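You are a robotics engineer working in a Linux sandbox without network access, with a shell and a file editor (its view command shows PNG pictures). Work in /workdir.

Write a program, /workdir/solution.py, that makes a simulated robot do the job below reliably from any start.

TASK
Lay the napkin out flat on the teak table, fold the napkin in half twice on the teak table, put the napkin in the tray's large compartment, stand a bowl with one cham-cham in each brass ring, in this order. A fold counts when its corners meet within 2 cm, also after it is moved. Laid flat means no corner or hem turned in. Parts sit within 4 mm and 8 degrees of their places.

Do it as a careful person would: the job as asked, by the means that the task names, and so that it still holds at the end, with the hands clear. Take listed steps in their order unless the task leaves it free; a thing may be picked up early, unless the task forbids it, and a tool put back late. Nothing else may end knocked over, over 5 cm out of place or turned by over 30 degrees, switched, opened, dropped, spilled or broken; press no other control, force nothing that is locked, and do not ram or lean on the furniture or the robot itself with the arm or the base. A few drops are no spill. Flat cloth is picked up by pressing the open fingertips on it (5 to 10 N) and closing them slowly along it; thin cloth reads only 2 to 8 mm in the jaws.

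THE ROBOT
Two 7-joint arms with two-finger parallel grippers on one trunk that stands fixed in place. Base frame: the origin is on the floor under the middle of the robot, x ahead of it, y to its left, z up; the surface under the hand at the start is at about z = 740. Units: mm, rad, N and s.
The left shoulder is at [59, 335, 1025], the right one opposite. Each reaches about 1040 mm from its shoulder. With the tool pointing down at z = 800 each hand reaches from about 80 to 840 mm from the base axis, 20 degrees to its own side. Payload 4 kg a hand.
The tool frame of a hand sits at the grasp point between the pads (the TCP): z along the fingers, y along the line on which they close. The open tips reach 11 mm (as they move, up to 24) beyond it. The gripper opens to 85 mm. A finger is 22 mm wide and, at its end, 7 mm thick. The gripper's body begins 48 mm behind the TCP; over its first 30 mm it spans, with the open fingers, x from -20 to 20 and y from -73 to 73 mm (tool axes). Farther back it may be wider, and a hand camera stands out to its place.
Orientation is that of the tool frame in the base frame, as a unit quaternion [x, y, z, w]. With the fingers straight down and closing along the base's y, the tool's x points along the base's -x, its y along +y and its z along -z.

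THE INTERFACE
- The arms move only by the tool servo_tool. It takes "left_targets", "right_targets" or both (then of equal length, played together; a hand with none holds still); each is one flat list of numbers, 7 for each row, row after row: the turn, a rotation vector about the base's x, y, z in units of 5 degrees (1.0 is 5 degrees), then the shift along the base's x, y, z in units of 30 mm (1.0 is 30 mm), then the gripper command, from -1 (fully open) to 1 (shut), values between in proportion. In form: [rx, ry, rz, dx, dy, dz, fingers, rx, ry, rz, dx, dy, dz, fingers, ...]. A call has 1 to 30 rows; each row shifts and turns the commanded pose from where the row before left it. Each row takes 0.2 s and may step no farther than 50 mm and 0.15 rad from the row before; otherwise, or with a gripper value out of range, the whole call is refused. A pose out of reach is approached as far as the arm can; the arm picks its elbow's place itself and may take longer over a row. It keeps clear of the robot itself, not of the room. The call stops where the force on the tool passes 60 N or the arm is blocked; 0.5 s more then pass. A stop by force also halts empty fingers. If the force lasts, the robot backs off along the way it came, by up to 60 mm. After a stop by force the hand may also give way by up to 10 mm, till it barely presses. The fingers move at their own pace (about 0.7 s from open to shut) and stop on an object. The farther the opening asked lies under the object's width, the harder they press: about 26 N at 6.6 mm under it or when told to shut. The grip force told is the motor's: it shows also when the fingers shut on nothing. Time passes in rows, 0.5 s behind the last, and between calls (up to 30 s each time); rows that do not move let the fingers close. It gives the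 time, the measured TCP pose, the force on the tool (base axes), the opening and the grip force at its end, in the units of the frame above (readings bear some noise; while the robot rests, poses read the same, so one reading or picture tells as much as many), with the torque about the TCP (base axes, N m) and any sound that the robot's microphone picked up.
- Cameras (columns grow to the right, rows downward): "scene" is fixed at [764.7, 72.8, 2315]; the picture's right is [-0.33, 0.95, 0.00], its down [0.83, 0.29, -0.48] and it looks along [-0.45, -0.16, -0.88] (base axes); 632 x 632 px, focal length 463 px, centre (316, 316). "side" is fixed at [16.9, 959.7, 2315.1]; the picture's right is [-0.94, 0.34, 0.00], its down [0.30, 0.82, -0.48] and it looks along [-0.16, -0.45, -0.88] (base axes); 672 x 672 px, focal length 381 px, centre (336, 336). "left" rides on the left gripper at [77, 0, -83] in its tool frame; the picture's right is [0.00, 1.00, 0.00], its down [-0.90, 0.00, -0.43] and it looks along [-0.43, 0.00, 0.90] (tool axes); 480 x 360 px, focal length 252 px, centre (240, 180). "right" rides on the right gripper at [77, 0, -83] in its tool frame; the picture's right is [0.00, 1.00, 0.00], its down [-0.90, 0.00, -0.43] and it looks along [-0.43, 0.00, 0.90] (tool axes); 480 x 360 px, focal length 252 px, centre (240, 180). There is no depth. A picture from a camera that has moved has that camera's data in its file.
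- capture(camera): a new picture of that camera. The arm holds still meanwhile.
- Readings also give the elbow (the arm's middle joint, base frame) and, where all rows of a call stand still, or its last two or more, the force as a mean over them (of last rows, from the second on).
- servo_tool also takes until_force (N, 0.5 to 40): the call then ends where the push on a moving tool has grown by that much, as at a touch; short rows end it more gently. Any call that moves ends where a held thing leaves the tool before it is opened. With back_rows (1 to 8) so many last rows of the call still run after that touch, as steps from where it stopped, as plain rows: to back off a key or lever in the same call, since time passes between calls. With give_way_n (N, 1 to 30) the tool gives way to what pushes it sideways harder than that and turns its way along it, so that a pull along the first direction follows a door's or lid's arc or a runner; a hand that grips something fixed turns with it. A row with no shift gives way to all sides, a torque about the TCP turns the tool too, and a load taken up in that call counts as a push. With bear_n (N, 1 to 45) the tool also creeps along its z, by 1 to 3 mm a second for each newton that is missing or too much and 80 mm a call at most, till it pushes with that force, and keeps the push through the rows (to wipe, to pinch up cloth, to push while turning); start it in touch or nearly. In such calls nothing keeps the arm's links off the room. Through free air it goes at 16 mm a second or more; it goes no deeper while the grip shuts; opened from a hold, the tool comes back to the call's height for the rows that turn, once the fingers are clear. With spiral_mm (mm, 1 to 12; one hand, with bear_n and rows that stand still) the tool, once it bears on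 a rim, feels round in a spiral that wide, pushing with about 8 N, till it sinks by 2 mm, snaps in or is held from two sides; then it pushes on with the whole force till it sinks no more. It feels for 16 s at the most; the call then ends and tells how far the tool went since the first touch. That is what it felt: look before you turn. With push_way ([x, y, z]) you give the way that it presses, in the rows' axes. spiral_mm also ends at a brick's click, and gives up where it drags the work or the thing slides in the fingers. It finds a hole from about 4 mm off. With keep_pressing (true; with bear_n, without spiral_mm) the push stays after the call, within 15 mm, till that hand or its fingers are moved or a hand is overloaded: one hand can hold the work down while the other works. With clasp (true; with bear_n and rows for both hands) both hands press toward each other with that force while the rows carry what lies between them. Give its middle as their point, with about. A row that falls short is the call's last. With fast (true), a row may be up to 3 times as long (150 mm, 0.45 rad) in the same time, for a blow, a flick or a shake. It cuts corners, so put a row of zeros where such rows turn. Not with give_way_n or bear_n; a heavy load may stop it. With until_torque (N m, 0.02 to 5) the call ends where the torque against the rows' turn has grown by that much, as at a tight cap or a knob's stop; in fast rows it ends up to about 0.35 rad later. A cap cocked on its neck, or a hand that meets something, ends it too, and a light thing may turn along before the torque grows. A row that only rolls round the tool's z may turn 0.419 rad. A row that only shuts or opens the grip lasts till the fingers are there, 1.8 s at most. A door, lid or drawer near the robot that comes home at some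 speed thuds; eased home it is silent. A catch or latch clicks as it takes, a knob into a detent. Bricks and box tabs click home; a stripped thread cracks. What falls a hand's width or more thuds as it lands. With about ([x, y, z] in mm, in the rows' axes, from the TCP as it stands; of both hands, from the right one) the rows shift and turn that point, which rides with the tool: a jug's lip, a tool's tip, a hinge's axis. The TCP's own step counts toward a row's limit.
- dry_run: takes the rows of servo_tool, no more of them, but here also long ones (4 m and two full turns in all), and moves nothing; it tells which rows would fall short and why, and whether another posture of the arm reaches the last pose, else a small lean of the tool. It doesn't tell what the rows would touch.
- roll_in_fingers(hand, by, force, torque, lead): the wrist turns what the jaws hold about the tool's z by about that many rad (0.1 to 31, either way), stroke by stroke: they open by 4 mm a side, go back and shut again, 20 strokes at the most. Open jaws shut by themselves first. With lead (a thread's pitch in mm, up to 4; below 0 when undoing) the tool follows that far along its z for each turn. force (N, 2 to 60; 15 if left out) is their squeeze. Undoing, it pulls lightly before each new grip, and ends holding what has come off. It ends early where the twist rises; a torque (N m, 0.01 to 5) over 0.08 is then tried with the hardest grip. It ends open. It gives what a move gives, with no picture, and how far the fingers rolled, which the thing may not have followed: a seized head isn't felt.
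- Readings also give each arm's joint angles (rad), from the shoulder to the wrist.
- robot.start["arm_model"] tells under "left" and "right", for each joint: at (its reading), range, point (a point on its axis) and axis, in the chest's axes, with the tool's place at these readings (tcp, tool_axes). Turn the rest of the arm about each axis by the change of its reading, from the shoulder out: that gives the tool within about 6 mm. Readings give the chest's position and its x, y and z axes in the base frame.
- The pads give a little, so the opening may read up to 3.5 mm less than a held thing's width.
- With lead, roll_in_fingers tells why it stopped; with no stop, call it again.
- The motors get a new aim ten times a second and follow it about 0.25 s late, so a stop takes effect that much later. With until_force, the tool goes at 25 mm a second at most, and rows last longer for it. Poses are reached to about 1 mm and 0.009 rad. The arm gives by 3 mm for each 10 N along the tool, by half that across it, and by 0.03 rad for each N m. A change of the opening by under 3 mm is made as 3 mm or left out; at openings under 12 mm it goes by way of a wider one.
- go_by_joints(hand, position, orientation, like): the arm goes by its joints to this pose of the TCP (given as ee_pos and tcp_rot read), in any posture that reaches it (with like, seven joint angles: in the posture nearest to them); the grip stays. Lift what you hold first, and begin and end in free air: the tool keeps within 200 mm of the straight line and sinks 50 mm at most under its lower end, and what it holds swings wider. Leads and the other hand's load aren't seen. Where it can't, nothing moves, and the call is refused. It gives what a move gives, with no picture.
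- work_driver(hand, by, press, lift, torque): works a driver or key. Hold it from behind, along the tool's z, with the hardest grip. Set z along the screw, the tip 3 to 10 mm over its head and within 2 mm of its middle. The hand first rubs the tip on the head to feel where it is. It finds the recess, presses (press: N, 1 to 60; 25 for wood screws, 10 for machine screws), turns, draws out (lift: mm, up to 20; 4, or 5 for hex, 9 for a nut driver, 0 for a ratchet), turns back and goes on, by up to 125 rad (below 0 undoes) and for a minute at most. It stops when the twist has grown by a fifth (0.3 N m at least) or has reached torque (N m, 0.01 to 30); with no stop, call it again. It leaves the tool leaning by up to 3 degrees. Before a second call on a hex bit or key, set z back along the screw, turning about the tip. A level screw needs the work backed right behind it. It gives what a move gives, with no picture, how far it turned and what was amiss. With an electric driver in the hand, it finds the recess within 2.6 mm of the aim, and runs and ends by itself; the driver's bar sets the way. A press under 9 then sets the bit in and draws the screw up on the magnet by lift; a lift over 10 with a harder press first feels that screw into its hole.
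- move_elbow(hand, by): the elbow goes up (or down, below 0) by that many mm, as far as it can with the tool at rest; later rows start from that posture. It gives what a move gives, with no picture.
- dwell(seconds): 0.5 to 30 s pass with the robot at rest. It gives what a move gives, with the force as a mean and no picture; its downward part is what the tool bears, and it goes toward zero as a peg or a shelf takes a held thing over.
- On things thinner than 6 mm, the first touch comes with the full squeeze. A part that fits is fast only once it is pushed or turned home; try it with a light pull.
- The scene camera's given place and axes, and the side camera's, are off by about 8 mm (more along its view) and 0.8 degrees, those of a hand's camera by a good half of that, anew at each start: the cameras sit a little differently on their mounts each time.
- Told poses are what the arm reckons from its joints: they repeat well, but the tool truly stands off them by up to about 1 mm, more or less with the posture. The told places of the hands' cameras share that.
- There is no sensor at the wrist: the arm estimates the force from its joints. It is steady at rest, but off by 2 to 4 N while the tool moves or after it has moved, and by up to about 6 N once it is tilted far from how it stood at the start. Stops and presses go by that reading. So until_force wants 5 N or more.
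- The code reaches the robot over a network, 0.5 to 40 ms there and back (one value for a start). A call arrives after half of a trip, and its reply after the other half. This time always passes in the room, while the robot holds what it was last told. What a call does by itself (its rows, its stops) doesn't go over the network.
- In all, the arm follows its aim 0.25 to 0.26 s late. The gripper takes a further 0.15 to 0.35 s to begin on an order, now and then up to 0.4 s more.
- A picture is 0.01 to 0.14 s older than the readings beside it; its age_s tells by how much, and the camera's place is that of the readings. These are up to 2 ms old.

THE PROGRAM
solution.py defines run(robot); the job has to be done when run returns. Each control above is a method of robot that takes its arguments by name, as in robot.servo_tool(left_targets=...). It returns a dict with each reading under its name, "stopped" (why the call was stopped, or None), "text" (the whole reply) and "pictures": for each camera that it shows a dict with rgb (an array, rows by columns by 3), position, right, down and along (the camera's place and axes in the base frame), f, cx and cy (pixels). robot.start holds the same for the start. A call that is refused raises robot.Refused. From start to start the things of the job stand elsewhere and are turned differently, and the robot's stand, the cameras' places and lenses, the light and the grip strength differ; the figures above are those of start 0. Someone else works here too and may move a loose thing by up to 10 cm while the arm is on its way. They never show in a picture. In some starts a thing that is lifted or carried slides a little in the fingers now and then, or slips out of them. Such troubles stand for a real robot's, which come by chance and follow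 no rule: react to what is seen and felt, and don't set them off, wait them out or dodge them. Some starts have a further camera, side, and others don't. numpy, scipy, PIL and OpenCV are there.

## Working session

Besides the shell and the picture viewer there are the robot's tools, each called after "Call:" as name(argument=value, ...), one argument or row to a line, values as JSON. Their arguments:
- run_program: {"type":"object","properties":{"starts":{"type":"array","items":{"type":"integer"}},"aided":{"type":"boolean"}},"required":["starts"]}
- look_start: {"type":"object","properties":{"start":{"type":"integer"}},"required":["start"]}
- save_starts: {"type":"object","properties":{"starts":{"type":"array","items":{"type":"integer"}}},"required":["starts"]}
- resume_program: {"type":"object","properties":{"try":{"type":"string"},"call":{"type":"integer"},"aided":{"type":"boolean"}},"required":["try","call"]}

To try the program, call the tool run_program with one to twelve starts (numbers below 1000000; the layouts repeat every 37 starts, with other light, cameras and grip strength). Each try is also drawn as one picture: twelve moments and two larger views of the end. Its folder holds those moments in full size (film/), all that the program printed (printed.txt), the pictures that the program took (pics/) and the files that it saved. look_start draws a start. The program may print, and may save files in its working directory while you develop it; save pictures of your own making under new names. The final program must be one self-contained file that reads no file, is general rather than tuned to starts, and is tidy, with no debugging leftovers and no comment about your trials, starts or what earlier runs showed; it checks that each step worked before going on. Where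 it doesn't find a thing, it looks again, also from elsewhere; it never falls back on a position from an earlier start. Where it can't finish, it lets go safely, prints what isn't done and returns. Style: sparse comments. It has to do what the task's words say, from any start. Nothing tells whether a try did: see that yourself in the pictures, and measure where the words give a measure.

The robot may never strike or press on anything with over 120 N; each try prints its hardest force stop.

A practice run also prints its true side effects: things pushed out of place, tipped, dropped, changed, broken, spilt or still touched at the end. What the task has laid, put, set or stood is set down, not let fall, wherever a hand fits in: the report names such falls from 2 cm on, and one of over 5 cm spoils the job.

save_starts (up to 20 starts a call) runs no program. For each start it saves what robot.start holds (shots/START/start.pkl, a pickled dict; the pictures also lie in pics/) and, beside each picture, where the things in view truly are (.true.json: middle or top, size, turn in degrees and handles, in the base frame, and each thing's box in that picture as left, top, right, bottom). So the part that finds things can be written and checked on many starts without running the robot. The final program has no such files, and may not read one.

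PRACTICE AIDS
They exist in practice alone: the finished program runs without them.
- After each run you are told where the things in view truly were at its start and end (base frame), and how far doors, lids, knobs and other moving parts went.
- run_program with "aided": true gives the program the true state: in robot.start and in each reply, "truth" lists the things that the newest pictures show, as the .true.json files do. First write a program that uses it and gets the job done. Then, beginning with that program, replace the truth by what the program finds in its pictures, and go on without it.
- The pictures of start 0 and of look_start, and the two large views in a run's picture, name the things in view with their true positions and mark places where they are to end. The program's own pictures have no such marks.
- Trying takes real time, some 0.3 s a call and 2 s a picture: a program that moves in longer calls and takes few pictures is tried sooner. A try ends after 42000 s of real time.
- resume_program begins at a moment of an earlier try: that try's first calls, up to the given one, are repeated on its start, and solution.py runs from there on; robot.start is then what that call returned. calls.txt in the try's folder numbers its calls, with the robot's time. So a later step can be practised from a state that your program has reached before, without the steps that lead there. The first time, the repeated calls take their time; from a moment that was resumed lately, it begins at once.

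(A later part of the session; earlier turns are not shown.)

View /workdir/dev/t.png

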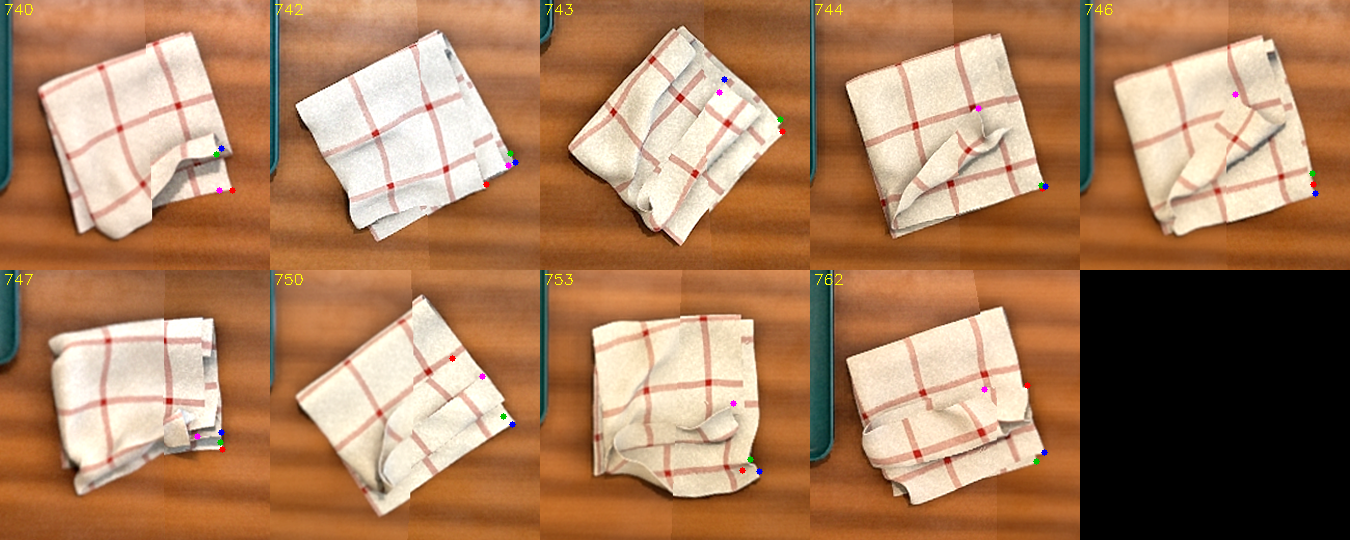

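```bash
cd /workdir; wc -l dev/p*.py dev/tail.py dev/x37.py; nproc
```

```text
   430 dev/p1.py
   392 dev/p1_065.py
   417 dev/p1_071.py
   421 dev/p1_076.py
   433 dev/p1_085.py
   359 dev/p1n.py
   186 dev/p2.py
   365 dev/p3.py
   526 dev/p4.py
   293 dev/p4_020.py
   310 dev/p4_028.py
   382 dev/p4_033.py
   403 dev/p4_047.py
   427 dev/p4_048.py
   431 dev/p4_058.py
   447 dev/p4_065.py
   478 dev/p4_071.py
   517 dev/p4_076.py
   514 dev/p4_085.py
    67 dev/tail.py
    44 dev/x37.py
  7842 total
2
```

```bash
cd /workdir; cat dev/p4.py
```

```text
# ---------------------------------------------------------------- the napkin

def raised(poses, by, width=None, **pace):
    return dict({hand: changed(p, z=p[2] + by, width=width) for hand, p in poses.items()}, **pace)


def lowest(p):
    """The pose, raised so that the lowest edge of the fingertips is at its height."""
    tilt = abs(tool_frame(p)[1].as_matrix()[2, :2])
    return changed(p, z=p[2] + tilt @ (FINGER / 2, p[6] / 2 + 7))


def upright(hand, p):
    """The pose, leaning further only so that neither fingertip rises above the other."""
    return lowest(leaned(hand, p, way(p[3]), 2 * max(0, int(20 - norm(p[4:6]) / 2))))


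def first_possible(plan, options):
    for option in options[:-1]:
        with contextlib.suppress(Trouble):
            return plan(*option)
    return plan(*options[-1])


class Hold:
    """The hands that hold the napkin, moved as one."""

    def __init__(self, grips):
        self.centre = np.mean([p[:2] for p in grips.values()], 0)
        self.grips = {hand: changed(p, -self.centre) for hand, p in grips.items()}

    def but(self, wider=0.0, turn=0.0, splay=0.0, lean=(0, 0)):
        """The same hold, with the hands farther apart, turned, leaning toward their own sides, or leaning alike."""
        spin = np.array([way(turn), way(turn + 90)])
        return Hold({hand: pose((p[:2] + wider * unit(p[:2])) @ spin, 0, p[3] + turn, 0, p[4:6] @ spin - (0, SIDE[hand] * splay) + lean)
                     for hand, p in self.grips.items()})

    def at(self, xy, height, width=0, step=30):
        leg = {'step': step}
        for hand, p in self.grips.items():
            p = changed(p, xy, CLOTH + height, width)
            p[3] = nearest(yaws(hand, p, p[3], 5), p[3])
            leg[hand] = lowest(leaned(hand, p))
            if height < 10:
                with contextlib.suppress(Trouble):
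                    leg[hand] = upright(hand, p)
        return leg

    def laying(self, end, ahead, hanging, brush, low):
        """Legs that brush the hanging edge along the table, so that it trails, and lay the rest after it."""
        curve = ((0.85, hanging - 20), (0.62, 0.72 * hanging), (0.42, 0.54 * hanging), (0.26, 0.33 * hanging), (0.15, 0.15 * hanging))
        return [self.at(end - (0.85 * hanging + 15 + brush) * ahead, hanging + 14),
                *(self.at(end - (left * hanging + 15) * ahead, height, step=22) for left, height in curve),
                self.at(end - 15 * ahead, low, step=14), self.at(end, low, step=9)]

    def tipping(self, end, ahead):
        """Legs that let a crease go and tip it over."""
        return [dict(self.at(end + 12 * ahead, 13, 24), rows=2), {}, {}, self.at(end + 43 * ahead, 14, 24, step=12),
                self.at(end + 43 * ahead, 60, 24)]

    def releasing(self, end, ahead, drag):
        """Legs that set the pinches down, draw the corners out of them, and slide on until the cloth behind is smooth."""
        wide = self.but(wider=26)
        return [self.at(end, -1.5, step=7), {}, *(self.but(wider=width / 2).at(end, -1.5, width) for width in range(7, 43, 7)), {}, {},
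                wide.at(end, -1.5, 42, step=4), wide.at(end + drag * ahead, -1.5, 42, step=8), {}, wide.at(end + drag * ahead, 60, 42)]


def by_corners(half, hands=HANDS):
    return Hold({hand: pose((0, half * SIDE[hand]), 0, 180 * SIDE[hand], 0) for hand in hands})


class Folder:
    """Spreads, folds and stows the napkin."""

    def __init__(self, scene, server):
        self.scene, self.arms, self.server = scene, scene.arms, server
        self.pushed, self.pulls, self.straight, self.misses, self.tosses = 0.0, 0, 0, 0, 0
        self.folded, self.crease = False, way(180)

    @property
    def front(self):
        """Where the near hem of the flat napkin is to lie."""
        return max(self.scene.table[0, 0] + 35, min(300, self.scene.table[1, 0] - 470))

    def room(self, centre, radius):
        """How wide a lane a dish leaves for the napkin beside the tray."""
        beside = self.front - 40 - radius < centre[0] < self.front + NAPKIN + 60 + radius
        return centre[1] - radius - self.scene.tray[1, 1] if beside else np.inf

    @property
    def lane(self):
        return self.scene.tray[1, 1] + min(LANE + 25, *(self.room(*dish) for dish in self.scene.dishes())) / 2

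    @property
    def middle(self):
        return np.array([self.front + NAPKIN / 2, self.lane])

    @property
    def compartment(self):
        low, high = self.scene.tray
        return np.array([high[0] - (high[1] - low[1]) / 2, (low[1] + high[1]) / 2])

    @property
    def rim(self):
        """The middle of the large compartment's rim on the lane's side."""
        return np.array([self.compartment[0], self.scene.tray[1, 1]])

    def clear_lane(self):
        """Tells whether anything had to be moved."""
        scene, moved = self.scene, False
        for index, bowl in enumerate(scene.bowls):
            if self.room(bowl, BOWL_RADIUS) < LANE - 12:
                hand = nearer_hand(bowl + (0, 200))
                spot = scene.free_spot(bowl, [hand], bowl, scene.tray[1, 1] + LANE + 15 + BOWL_RADIUS)
                self.server.move_bowl(hand, index, spot)
                moved = True
        by = min(LANE - self.room(scene.plate, PLATE_RADIUS), 40 - self.pushed)
        if by > 12:
            self.server.push_plate(by)
            self.pushed, moved = self.pushed + by, True
        return moved

    def grip(self, hand, spot, yaw, width, lean=(0, 0)):
        """A pose with both fingertips on the cloth, clear of the dishes and the tray's walls."""
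        tips = [spot + side * (width / 2 + 4) * way(yaw + 90) for side in (1, -1)]
        if not all(self.scene.free(tip, 11) for tip in tips) or not any(abs(turn - yaw) < 1 for turn in yaws(hand, spot, yaw, 360)):
            raise Trouble('the fingers have no room')
        p = pose(spot, CLOTH + self.scene.floor(spot) - TABLE, yaw, width, lean)
        return upright(hand, p) if width else lowest(leaned(hand, p, most=30))

    def hover(self, grips, splay=0):
        self.arms.travel({hand: leaned(hand, changed(grip, z=CLEAR) - (0, 0, 0, 0, 0, SIDE[hand] * splay, 0)) for hand, grip in grips.items()})

    def below(self, hand, grip):
        return Plan([self.arms.look(hand, past_fingers=True)], CLOTH, grip, 120, 0.5)

    def centred(self, hand, grip):
        """The grip, shifted so that the stripe below the hand runs midway between the fingers."""
        return changed(grip, self.below(hand, grip).stripe(grip[:2], way(grip[3] + 90)) - grip[:2])

    def inset(self, hand, grip, *insets):
        """The grip, shifted so that it lies by these vectors inside the edges that its own camera sees."""
        plan = self.below(hand, grip)
        return changed(grip, sum(plan.edge(grip[:2] - inset, unit(inset)) + inset - grip[:2] for inset in insets))

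    def press(self, grips, force):
        """Sets the fingertips on the cloth; gives the poses at which they bear with this force."""
        arms = self.arms
        pressed = {hand: changed(grip, z=grip[2] - 0.33 * force) for hand, grip in grips.items()}
        arms.move(raised(pressed, 28), rest=2)
        unloaded = {hand: arms.force(hand)[2] for hand in grips}
        arms.move(raised(pressed, 6, step=12), pressed, rest=2)
        for hand in grips:
            missing = force - (arms.force(hand)[2] - unloaded[hand])
            pressed[hand] = changed(pressed[hand], z=pressed[hand][2] - np.clip(0.3 * missing, -4, 2) * (abs(missing) > 2))
        return pressed

    def pinch(self, grips, still=None, least=1.0, slant=0):
        """Presses the open fingertips on the cloth and closes them along it. Still tells on which side a tip stays put."""
        arms, pressed = self.arms, self.press(grips, PRESS)
        opening = max(grip[6] for grip in grips.values())
        legs = [{hand: changed(p, done * opening / 2 * still[hand] if still else 0, width=(1 - done) * opening)
                 for hand, p in pressed.items()} for done in np.linspace(0, 1, int(opening / 6.5) + 1)]
        arms.move(*legs, rest=2)
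        for eased in (0, 1, 2):
            if max(arms.width(hand) for hand in grips) > 3.2:
                arms.move(raised(legs[-1], eased), rest=2)
        lifts = [{hand: changed(p, by * slant, p[2] + by) for hand, p in legs[-1].items()} for by in (8, 25)]
        with contextlib.suppress(Trouble):
            arms.move(dict(lifts[0], step=9), rest=1)
        self.check_hold(grips, least)
        arms.move(dict(lifts[1], step=10))

    def check_hold(self, hands, least=1.0):
        if min(map(self.arms.width, hands)) < least:
            raise Trouble('the fingers do not hold the cloth')

    def hems(self, cloth):
        """Pairs of tips for the two hands, those most like the ends of the near hem first. With each goes 1, or -1 for a far hem."""
        pairs = []
        for (first, second), near in itertools.product(itertools.permutations(cloth.corners, 2), (1, -1)):
            chord, arc = first.place - second.place, near * (second.index - first.index) % len(cloth.outline)
            if 110 < norm(chord) < NAPKIN + 25 and chord[1] > 0.2 * norm(chord) and arc < 0.55 * len(cloth.outline):
                cost = abs(arc - NAPKIN) / 150 + 0.8 * (1 - unit(chord)[1]) + 0.001 * (first.place + second.place)[0] - 0.25 * near
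                pairs.append((cost - first.likeness - second.likeness, {'left': first, 'right': second}, near))
        return [pair[1:] for pair in sorted(pairs, key=lambda pair: pair[0])]

    def corner_grip(self, hand, tip, yaw, near=1):
        """A pinch that closes along the hem from this tip toward the other hand."""
        side = heading(tip.inward) + 45 * SIDE[hand] * near
        spot = tip.place + 14 * way(side) + FIRST_STRIPE * way(side - 90 * SIDE[hand] * near)
        return self.grip(hand, spot + np.clip(0.4 * (70 - tip.angle), 0, 14) * tip.inward, yaw, PINCH)

    def corner_grips(self, tips, near=1):
        """Pinches for two tips, or None where the hands cannot make them."""
        square = heading(tips['left'].place - tips['right'].place) - 90
        askew = {hand: wrapped(heading(near * tip.inward) + 45 * SIDE[hand] * near - square) for hand, tip in tips.items()}
        for most in (40, 25):
            with contextlib.suppress(Trouble):
                grips = {hand: self.corner_grip(hand, tip, square + np.clip(askew[hand], -most, most) + 180 * SIDE[hand], near)
                         for hand, tip in tips.items()}
                if (max(map(abs, askew.values())) < most + 20 and gap_between(*grips.values()) > 30
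                        and max(map(foremost, grips.values())) < self.arms.wall):
                    return grips

    def pinch_corners(self, grips):
        self.hover(grips)
        self.pinch(grips, {hand: way(grip[3] + 90 * SIDE[hand]) for hand, grip in grips.items()})

    def pulling(self, tips):
        """Where shut fingers start and end that slide two tips apart, or None where the hands cannot do it."""
        scene, starts, ends = self.scene, {}, {}
        along = unit(unit(tips['left'].place - tips['right'].place) + (0, 0.5))
        half = (NAPKIN / 2 - 12) * along
        middle = (tips['left'].place + tips['right'].place) / 2 + 12 * left_of(along)
        middle = np.array([np.clip(middle[0], scene.table[0, 0] + 40 + abs(half[0]), self.front + 220),
                           np.clip(middle[1], self.lane - 145 + half[1], self.lane + 145 - half[1])])
        with contextlib.suppress(Trouble):
            for hand, tip in tips.items():
                spots = [tip.place + depth * tip.inward for depth in (14, 24, 34, 44)]
                spot = next((spot for spot in spots if scene.free(spot, 16)), spots[0])
                turn = wrapped(heading(along) - 90 - 45 * SIDE[hand] - heading(tip.inward))
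                end = middle + SIDE[hand] * half + spot - spots[0]
                yaw = nearest(yaws(hand, end, heading(tip.inward) + turn + 90, 180), 210 * SIDE[hand])
                starts[hand] = self.grip(hand, spot, nearest(yaws(hand, spot, yaw - turn, 5), yaw - turn), 0)
                ends[hand] = self.grip(hand, end, yaw, 0)
            if gap_between(*starts.values()) > 8:
                return starts, ends

    def pull_apart(self, starts, ends):
        self.hover(starts)
        pressed = self.press(starts, 6)
        ends = {hand: changed(ends[hand], z=ends[hand][2] + pressed[hand][2] - starts[hand][2]) for hand in HANDS}
        self.arms.move(pressed, dict(ends, step=9), {}, raised(ends, 30, step=15))

    def stretch(self, half, xy, height):
        """Takes the hands apart until the cloth between them is just taut."""
        pulls = []
        while half < NAPKIN / 2 - 8:
            half += 4
            self.arms.move(by_corners(half).at(xy, height))
            self.check_hold(HANDS)
            pulls.append((self.arms.force('right')[1] - self.arms.force('left')[1]) / 2)
            tension = pulls[-1] - min(2.2, np.median(pulls[:-1] or [2.2]))
            if tension > 2.3:
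                return by_corners(half + (0.6 - tension) / 1.2)
        return by_corners(half)

    def spreading(self, hold, turn, ahead, brush):
        """Legs that turn the hanging napkin and lay it out with its held hem leading."""
        end = self.middle + (NAPKIN / 2 - 34) * ahead
        start = end - (0.85 * HANGING + 15 + brush) * ahead
        if start[0] > self.arms.wall - 120:
            raise Trouble('the wall is too near')
        turned = [hold.but(turn=done * turn, splay=done * 14 * bool(turn)) for done in (0.33, 0.67, 1)]
        legs = [hold.at(self.middle + (k + 1) / 3 * (start - self.middle), NAPKIN + 10, step=22) for k, hold in enumerate(turned)]
        return [*legs, {'rows': 3}, *turned[-1].laying(end, ahead, HANGING, brush, 4), *turned[-1].releasing(end, ahead, 20)]

    def scraping(self, hold, hand):
        """Legs that draw the corner below this hand out over the tray's rim, which catches it where it is turned under."""
        rim = self.scene.tray[1] - (156 + 22 * SIDE[hand], 0)
        turned = [hold.but(turn=-90 * done, splay=14 * done) for done in (0.33, 0.67, 1)]
        swing = [hold.at(self.middle + (k + 1) / 3 * (rim - (0, 115) - self.middle), NAPKIN + 10, step=22) for k, hold in enumerate(turned)]
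        stroke = [turned[-1].at(rim + (0, ahead), HANGING - lower, step=20) for ahead, lower in ((-115, -14), (-40, 20), (50, 70), (200, 70))]
        return [*swing, *stroke, *(hold.at(self.middle, NAPKIN + 10, step=22) for hold in (*turned[::-1], hold))]

    def spread(self, grips, turn, near=1, tucked=None):
        """Hangs the napkin up by two tips and lays it out. Turned, it lies with a side hem toward the robot."""
        self.pinch_corners(grips)
        left, right = (self.arms.pose[hand][:2] for hand in HANDS)
        half, self.scene.napkin = np.clip(norm(left - right) / 2 - 6, 72, 93), self.middle
        self.arms.move(by_corners(half).at((0.35 * (left + right)[0] + 0.3 * self.middle[0], self.lane), 150),
                       by_corners(half).at(self.middle, NAPKIN + 20, step=36))
        hold = self.stretch(half, self.middle, NAPKIN + 20)
        if tucked:
            with contextlib.suppress(Trouble):
                self.arms.move(*self.scraping(hold, tucked))
        ways = [(hold, side, -near * way(side), brush) for side in (turn, -turn) for brush in (170, 130, 90, 60)
                if brush <= {0: 170, -90: 130, 90: 90}[near * side]]
        self.arms.move(*first_possible(self.spreading, ways))

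    def toss(self, cloth):
        """Takes the napkin by its best tip and draws it out, so that it lies in a new way."""
        options = []
        for tip, hand in itertools.product(cloth.corners, HANDS):
            for yaw in yaws(hand, tip.place, heading(tip.inward) + 225 * SIDE[hand], 360):
                with contextlib.suppress(Trouble):
                    options.append((abs(abs(yaw) - 180) / 900 - tip.likeness - tip.pattern, {hand: self.corner_grip(hand, tip, yaw)}))
        options = [grips for _, grips in sorted(options, key=lambda option: option[0])]
        for hand, yaw in itertools.product(HANDS, (180, 90)):
            with contextlib.suppress(Trouble):
                options.append({hand: self.grip(hand, cloth.centre, yaw * SIDE[hand], PINCH)})
        if not options:
            raise Trouble('the napkin offers no place to pinch')
        grips = options[self.misses % len(options)]
        self.pinch_corners(grips)
        self.draw_out(*grips)

    def draw_out(self, hand):
        """Drags the napkin aslant by one tip, so that a hem from it trails toward the other hand."""
        hold, ahead = by_corners(0, [hand]), way(180 - 38 * SIDE[hand])
        end = np.array([self.front + 40, self.lane + 105 * SIDE[hand]])
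        self.scene.napkin = self.middle + (50, 0)
        self.arms.move({OTHER[hand]: aside(OTHER[hand]), hand: leaned(hand, changed(self.arms.pose[hand], z=CLOTH + 250))})
        self.arms.move(*first_possible(hold.laying, [(end, ahead, hanging, 60, 4) for hanging in (330, 250, 170)]), *hold.releasing(end, ahead, 10))

    def let_go(self):
        """Lays down cloth that is still held up."""
        arms = self.arms
        hands = [hand for hand, p in arms.pose.items() if p[6] < 1 and arms.width(hand) > 0.6 and p[2] > CLOTH + 40]
        if len(hands) == 1:
            self.draw_out(*hands)
        elif hands:
            self.scene.napkin = self.middle
            hold = Hold(arms.pose)
            arms.move(hold.at(self.middle + (80, 0), arms.pose['left'][2] - CLOTH), hold.at(self.middle - (100, 0), 14))

    def open_up(self, cloth):
        """Takes one step toward a flat napkin. A hem hangs straight below a true corner, and the next hang is by that hem."""
        stacked = self.folded and cloth.area < 0.33 * NAPKIN ** 2 and cloth.length() < 270
        for tips, near in self.hems(cloth)[self.misses:6] if self.misses < 3 and not stacked else ():
            grips, pull = self.corner_grips(tips, near), near > 0 and self.pulling(tips)
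            chord = norm(tips['left'].place - tips['right'].place)
            heaped = cloth.area < 0.5 * NAPKIN ** 2 and chord < 280 and not self.folded
            if pull and self.pulls < (heaped if grips else 2 - self.folded):
                self.pulls += 1
                return self.pull_apart(*pull)
            if grips:
                clean = all(tip.clean for tip in tips.values()) or chord > 296 and min(tip.square for tip in tips.values()) > 0.65
                clean &= near > 0
                if clean and cloth.tucked() and self.straight < 3:
                    self.pulls, self.straight = 0, self.straight + 1
                    return self.spread(grips, 0, near, cloth.tucked())
                self.pulls, self.straight = 0, self.straight + 1 if clean and self.straight < 2 else 0
                return self.spread(grips, 0 if self.straight else 90 * SIDE[max(HANDS, key=lambda hand: tips[hand].likeness)], near)
        self.pulls = 0
        self.toss(cloth)

    def attempt(self, step, cloth):
        """Takes a step, recovers if need be, and looks at what came of it."""
        try:
            step(cloth)
            self.misses = 0
        except Trouble as trouble:
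            self.misses += 1
            recover(self, trouble)
        return self.scene.look_at_napkin()

    def lay_flat(self):
        self.scene.survey()
        cloth = self.scene.look_at_napkin(None if self.clear_lane() else self.scene.shots[-2:])
        for _ in range(16):
            off = cloth.centre - self.middle
            if cloth.lies_flat() and off[0] < 50 and abs(off[1]) < 40 and abs(cloth.skew()) < 20 and self.misses < 3:
                return cloth
            cloth = self.attempt(self.open_up, cloth)
            if self.clear_lane():
                cloth = self.scene.look_at_napkin()
        raise Trouble('the napkin does not lie flat')

    def fold_first(self, cloth):
        """Lifts the napkin by its middle, so that the halves hang together, and lays them down toward the tray."""
        near_right, far_right, far_left, near_left = cloth.quadrangle()
        along, far = unit(far_right + far_left - near_right - near_left), nearer_hand(cloth.centre)
        spots = {OTHER[far]: (near_right + near_left) / 2 + 15 * along, far: (far_right + far_left) / 2 - 15 * along}
        lean = np.clip((spots[far][0] - 630) / 7, 0, 14) * along
        grips = {hand: self.grip(hand, spot, heading(along) + 180 * SIDE[hand], PINCH, lean) for hand, spot in spots.items()}
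        self.hover(grips, splay=10)
        grips = {hand: self.centred(hand, grip) for hand, grip in grips.items()}
        hold, end = Hold(grips), np.array([max(self.front, 320) + NAPKIN / 2, self.rim[1] + 78])
        splay = np.clip(max(abs(end[1]), abs(hold.centre[1])) / 10 - 12, 12, 24)
        lift, hold = hold.but(splay=splay).at(hold.centre, HALF_HANGING + 28, step=20), hold.but(turn=-heading(along), splay=splay)
        start, *legs = hold.laying(end, way(-90), HALF_HANGING, 95, 13)
        self.pinch(grips)
        self.folded, self.scene.napkin = True, end + (0, 60)
        self.arms.move(lift, dict(raised({hand: start[hand] for hand in HANDS}, 14), step=20), {'rows': 4}, start, *legs)
        self.arms.move(*hold.tipping(end, way(-90)))

    def landing(self, hold, end, along, sides):
        """The hold, its place and its way for laying the held end on the far end, as the hands' cameras see that now."""
        shifts = {}
        for hand, p in hold.at(end, 8).items():
            if hand in HANDS:
                plan, ahead = self.below(hand, p), p[:2] + (PLEAT + 4) * along
                beside = ahead - 24 * along - sides[hand]
                shifts[hand] = plan.edge(ahead - 8 * along, -along, 24) - ahead + plan.edge(beside, unit(sides[hand]), 24) - beside
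        apart = norm(hold.grips['left'][:2] - hold.grips['right'][:2])
        turn = np.clip(0.6 * np.degrees((shifts['right'] - shifts['left']) @ along / apart), -6, 6)
        turned = hold.but(turn=turn)
        return turned, end + shifts['left'] + (hold.grips['left'] - turned.grips['left'])[:2], way(heading(along) + turn)

    def fold_second(self, cloth):
        """Takes the near end by both layers, turns it over onto the far end, and sweeps the pleats open."""
        near_right, far_right, far_left, near_left = cloth.quadrangle()
        along, half = unit(far_left - near_left), PLEAT / 2 - 1
        sides = {'left': -20 * left_of(along), 'right': 24 * left_of(along)}
        grips = {hand: self.grip(hand, corner + sides[hand] + (half + 2) * along, heading(along) + 270 * SIDE[hand], 2 * half, 4 * unit(sides[hand]))
                 for hand, corner in zip(HANDS, (near_left, near_right))}
        self.hover(grips)
        grips = {hand: self.inset(hand, grip, sides[hand], (half + 2) * along) for hand, grip in grips.items()}
        hold, reach = Hold(grips), NAPKIN - 2 * PLEAT
        end = hold.centre + (half + reach) * along
        arc = [hold.at(end - left * reach * along, height, step=14) for left, height in ((0.79, 38), (0.65, 56), (0.48, 64), (0.3, 54))]
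        self.pinch(grips, dict.fromkeys(HANDS, along), slant=0.6 * along)
        self.crease, self.scene.napkin = left_of(along), cloth.centre + NAPKIN / 4 * along
        self.arms.move(*arc, rest=2)
        hold, end, along = self.landing(hold, end, along, sides)
        self.arms.move(hold.at(end - 17 * along, 36, step=14), hold.at(end - 5 * along, 18, step=10), hold.at(end, 8, step=8))
        self.sweep_open(hold.but(lean=5 * along), end, along)

    def sweep_open(self, hold, end, along):
        """Lets the pleats go, tips them over, and strokes them flat from behind."""
        def at(ahead, height, width, step=8):
            return hold.at(end + ahead * along, height, width, step)

        self.arms.move(dict(at(4, 13, 24), rows=2), {}, {}, at(4, 15, 24), {}, {}, at(PLEAT + 8, 15, 24), at(PLEAT + 8, 55, 24, 20))
        self.arms.move(at(-25, 55, 0, 40), at(-25, 7.5, 0, 16), {}, at(PLEAT + 10, 7, 0, 9), at(PLEAT + 16, 50, 0, 25))

    def smooth(self, cloth):
        """Wipes the top layer from the crease toward its free corner, with a touch that is barely felt at first."""
        corners, self.crease = cloth.square(self.crease)
        crease = self.crease
        across, stroke = HANDED * left_of(crease), 26 if inside(self.scene.tray, cloth.centre) else 42
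        spot = corners[1] - 38 * crease + 80 * across
        hand = min(HANDS, key=lambda hand: norm(spot - SHOULDER[hand][:2]))
        start = self.grip(hand, spot, nearest(yaws(hand, spot, heading(across), 180), 180 * SIDE[hand]), 0, -12 * across)
        end = changed(start, stroke * across, z=start[2] + 0.8)
        self.hover({hand: start})
        self.arms.move(raised({hand: start}, 30), rest=2)
        self.arms.move(raised({hand: start}, 3, step=10), {}, {hand: end, 'step': 5}, raised({hand: end}, 30, step=15))

    def align(self, cloth):
        """Turns and slides the folded napkin under two fingertips, until its second crease faces the compartment."""
        corners, crease = cloth.square(self.crease)
        spot, end = corners.mean(0), self.rim + (0, 125)
        turn = wrapped(90 - 90 * HANDED - heading(crease))
        hand = min(HANDS, key=lambda hand: max(norm(place - SHOULDER[hand][:2]) for place in (spot, end)))
        yaw = nearest(yaws(hand, spot, heading(crease) + 45 * HANDED, 90), 160 * SIDE[hand] - turn / 2)
        start, stop = self.grip(hand, spot, yaw, 70), self.grip(hand, end, yaw + turn, 70)
        self.hover({hand: start})
        pressed = self.press({hand: start}, 5)[hand]
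        path = [self.grip(hand, spot + done * (end - spot), yaw + done * turn, 70) for done in np.linspace(0, 1, 9)]
        self.scene.napkin, self.crease = end, way(heading(crease) + turn)
        self.arms.move(*({hand: changed(p, z=p[2] + pressed[2] - start[2]), 'step': 10} for p in path), rest=1)
        with contextlib.suppress(Trouble):
            self.arms.move(raised({hand: stop}, 30, step=15))

    def stow(self, cloth):
        """Takes hold of the second crease while the other hand pins the free edges, and draws the napkin over the rim."""
        corners = cloth.square(self.crease)[0]
        crease = unit(corners[1] - corners[0])
        across = HANDED * left_of(crease)
        grip = self.grip('right', corners[:2].mean(0) - 8 * crease + 4 * across, heading(across) - 270, 32) + (0, 0, 0.5, 0, 0, 0, 0)
        pin = self.grip('left', corners[2:].mean(0) + 22 * crease - 25 * across, heading(across) + 180, 70, -12 * across)
        self.hover({'right': grip, 'left': pin})
        grip = self.inset('right', grip, 4 * across)
        pinned = self.press({'left': pin}, 8)
        self.pinch({'right': grip}, {'right': across})
        self.arms.move(raised(pinned, 60), {'left': leaned('left', changed(pin, 120 * across, CLEAR))})
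        hold, end = by_corners(0, ['right']), self.compartment + (8, -76)
        self.scene.napkin, self.crease = self.compartment, HANDED * way(0)
        self.arms.move(hold.at((end[0], self.rim[1]), 42, step=12), hold.at(end + (0, 40), 36, step=16), hold.at(end, 14, step=10))
        self.arms.move(dict(hold.at(end, 14, 24), rows=2), {}, {}, hold.at(end - (0, 8), 22, 24, step=8),
                       hold.at(end - (0, 22), 28, 24, step=8), hold.at(end - (0, 22), 70, 24))

    def stowed(self, cloth):
        return cloth.quartered() and abs(cloth.outline - self.compartment).max() < 108

    def advance(self, step, cloth, before, after):
        """Repeats a step for as long as it leaves the napkin as it was."""
        for _ in range(3):
            cloth = self.attempt(step, cloth)
            if after(cloth):
                return cloth
            if not before(cloth):
                break
        raise Trouble('the napkin does not lie as it should')

    def tidy(self, cloth):
        """Smooths the top layer until it reaches the corners below."""
        for done in range(2):
            if cloth.shortfall(self.crease)[1] < 8 + done or not cloth.quartered():
                break
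            cloth = self.attempt(self.smooth, cloth)
        return cloth

    def fold_and_stow(self):
        cloth = self.advance(self.fold_first, self.lay_flat(), Cloth.lies_flat, Cloth.halved)
        cloth = self.advance(self.fold_second, cloth, Cloth.halved, Cloth.quartered)
        cloth = self.tidy(self.attempt(self.align, cloth))
        cloth = self.advance(self.stow, cloth, lambda cloth: cloth.quartered() and not inside(self.scene.tray, cloth.centre), self.stowed)
        self.tidy(cloth)


def recover(folder, trouble):
    """Sets down what the hands hold and opens them."""
    print('Trying again:', trouble)
    arms = folder.arms
    for step in (folder.server.put_back, folder.let_go):
        with contextlib.suppress(Trouble):
            step()
    for hand in HANDS:
        with contextlib.suppress(Trouble):
            p = arms.pose[hand]
            if p[6] < OPEN:
                arms.move({hand: changed(p, z=p[2] + 3, width=min(OPEN, max(p[6], arms.width(hand) + 12, 34))), 'rows': 2}, rest=2)


def run(robot):
    scene = Scene(Arms(robot))
    server = Server(scene)
    folder = Folder(scene, server)
    for job, tries, name in ((folder.fold_and_stow, TRIES, 'the napkin is not folded twice and in the tray'),
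                             (server.serve, 8, 'the bowls are not in the rings with a cham-cham each')):
        for _ in range(tries):
            try:
                job()
                break
            except Trouble as trouble:
                recover(folder, trouble)
        else:
            print('Not done:', name)
    with contextlib.suppress(Trouble):
        scene.arms.travel({})
```

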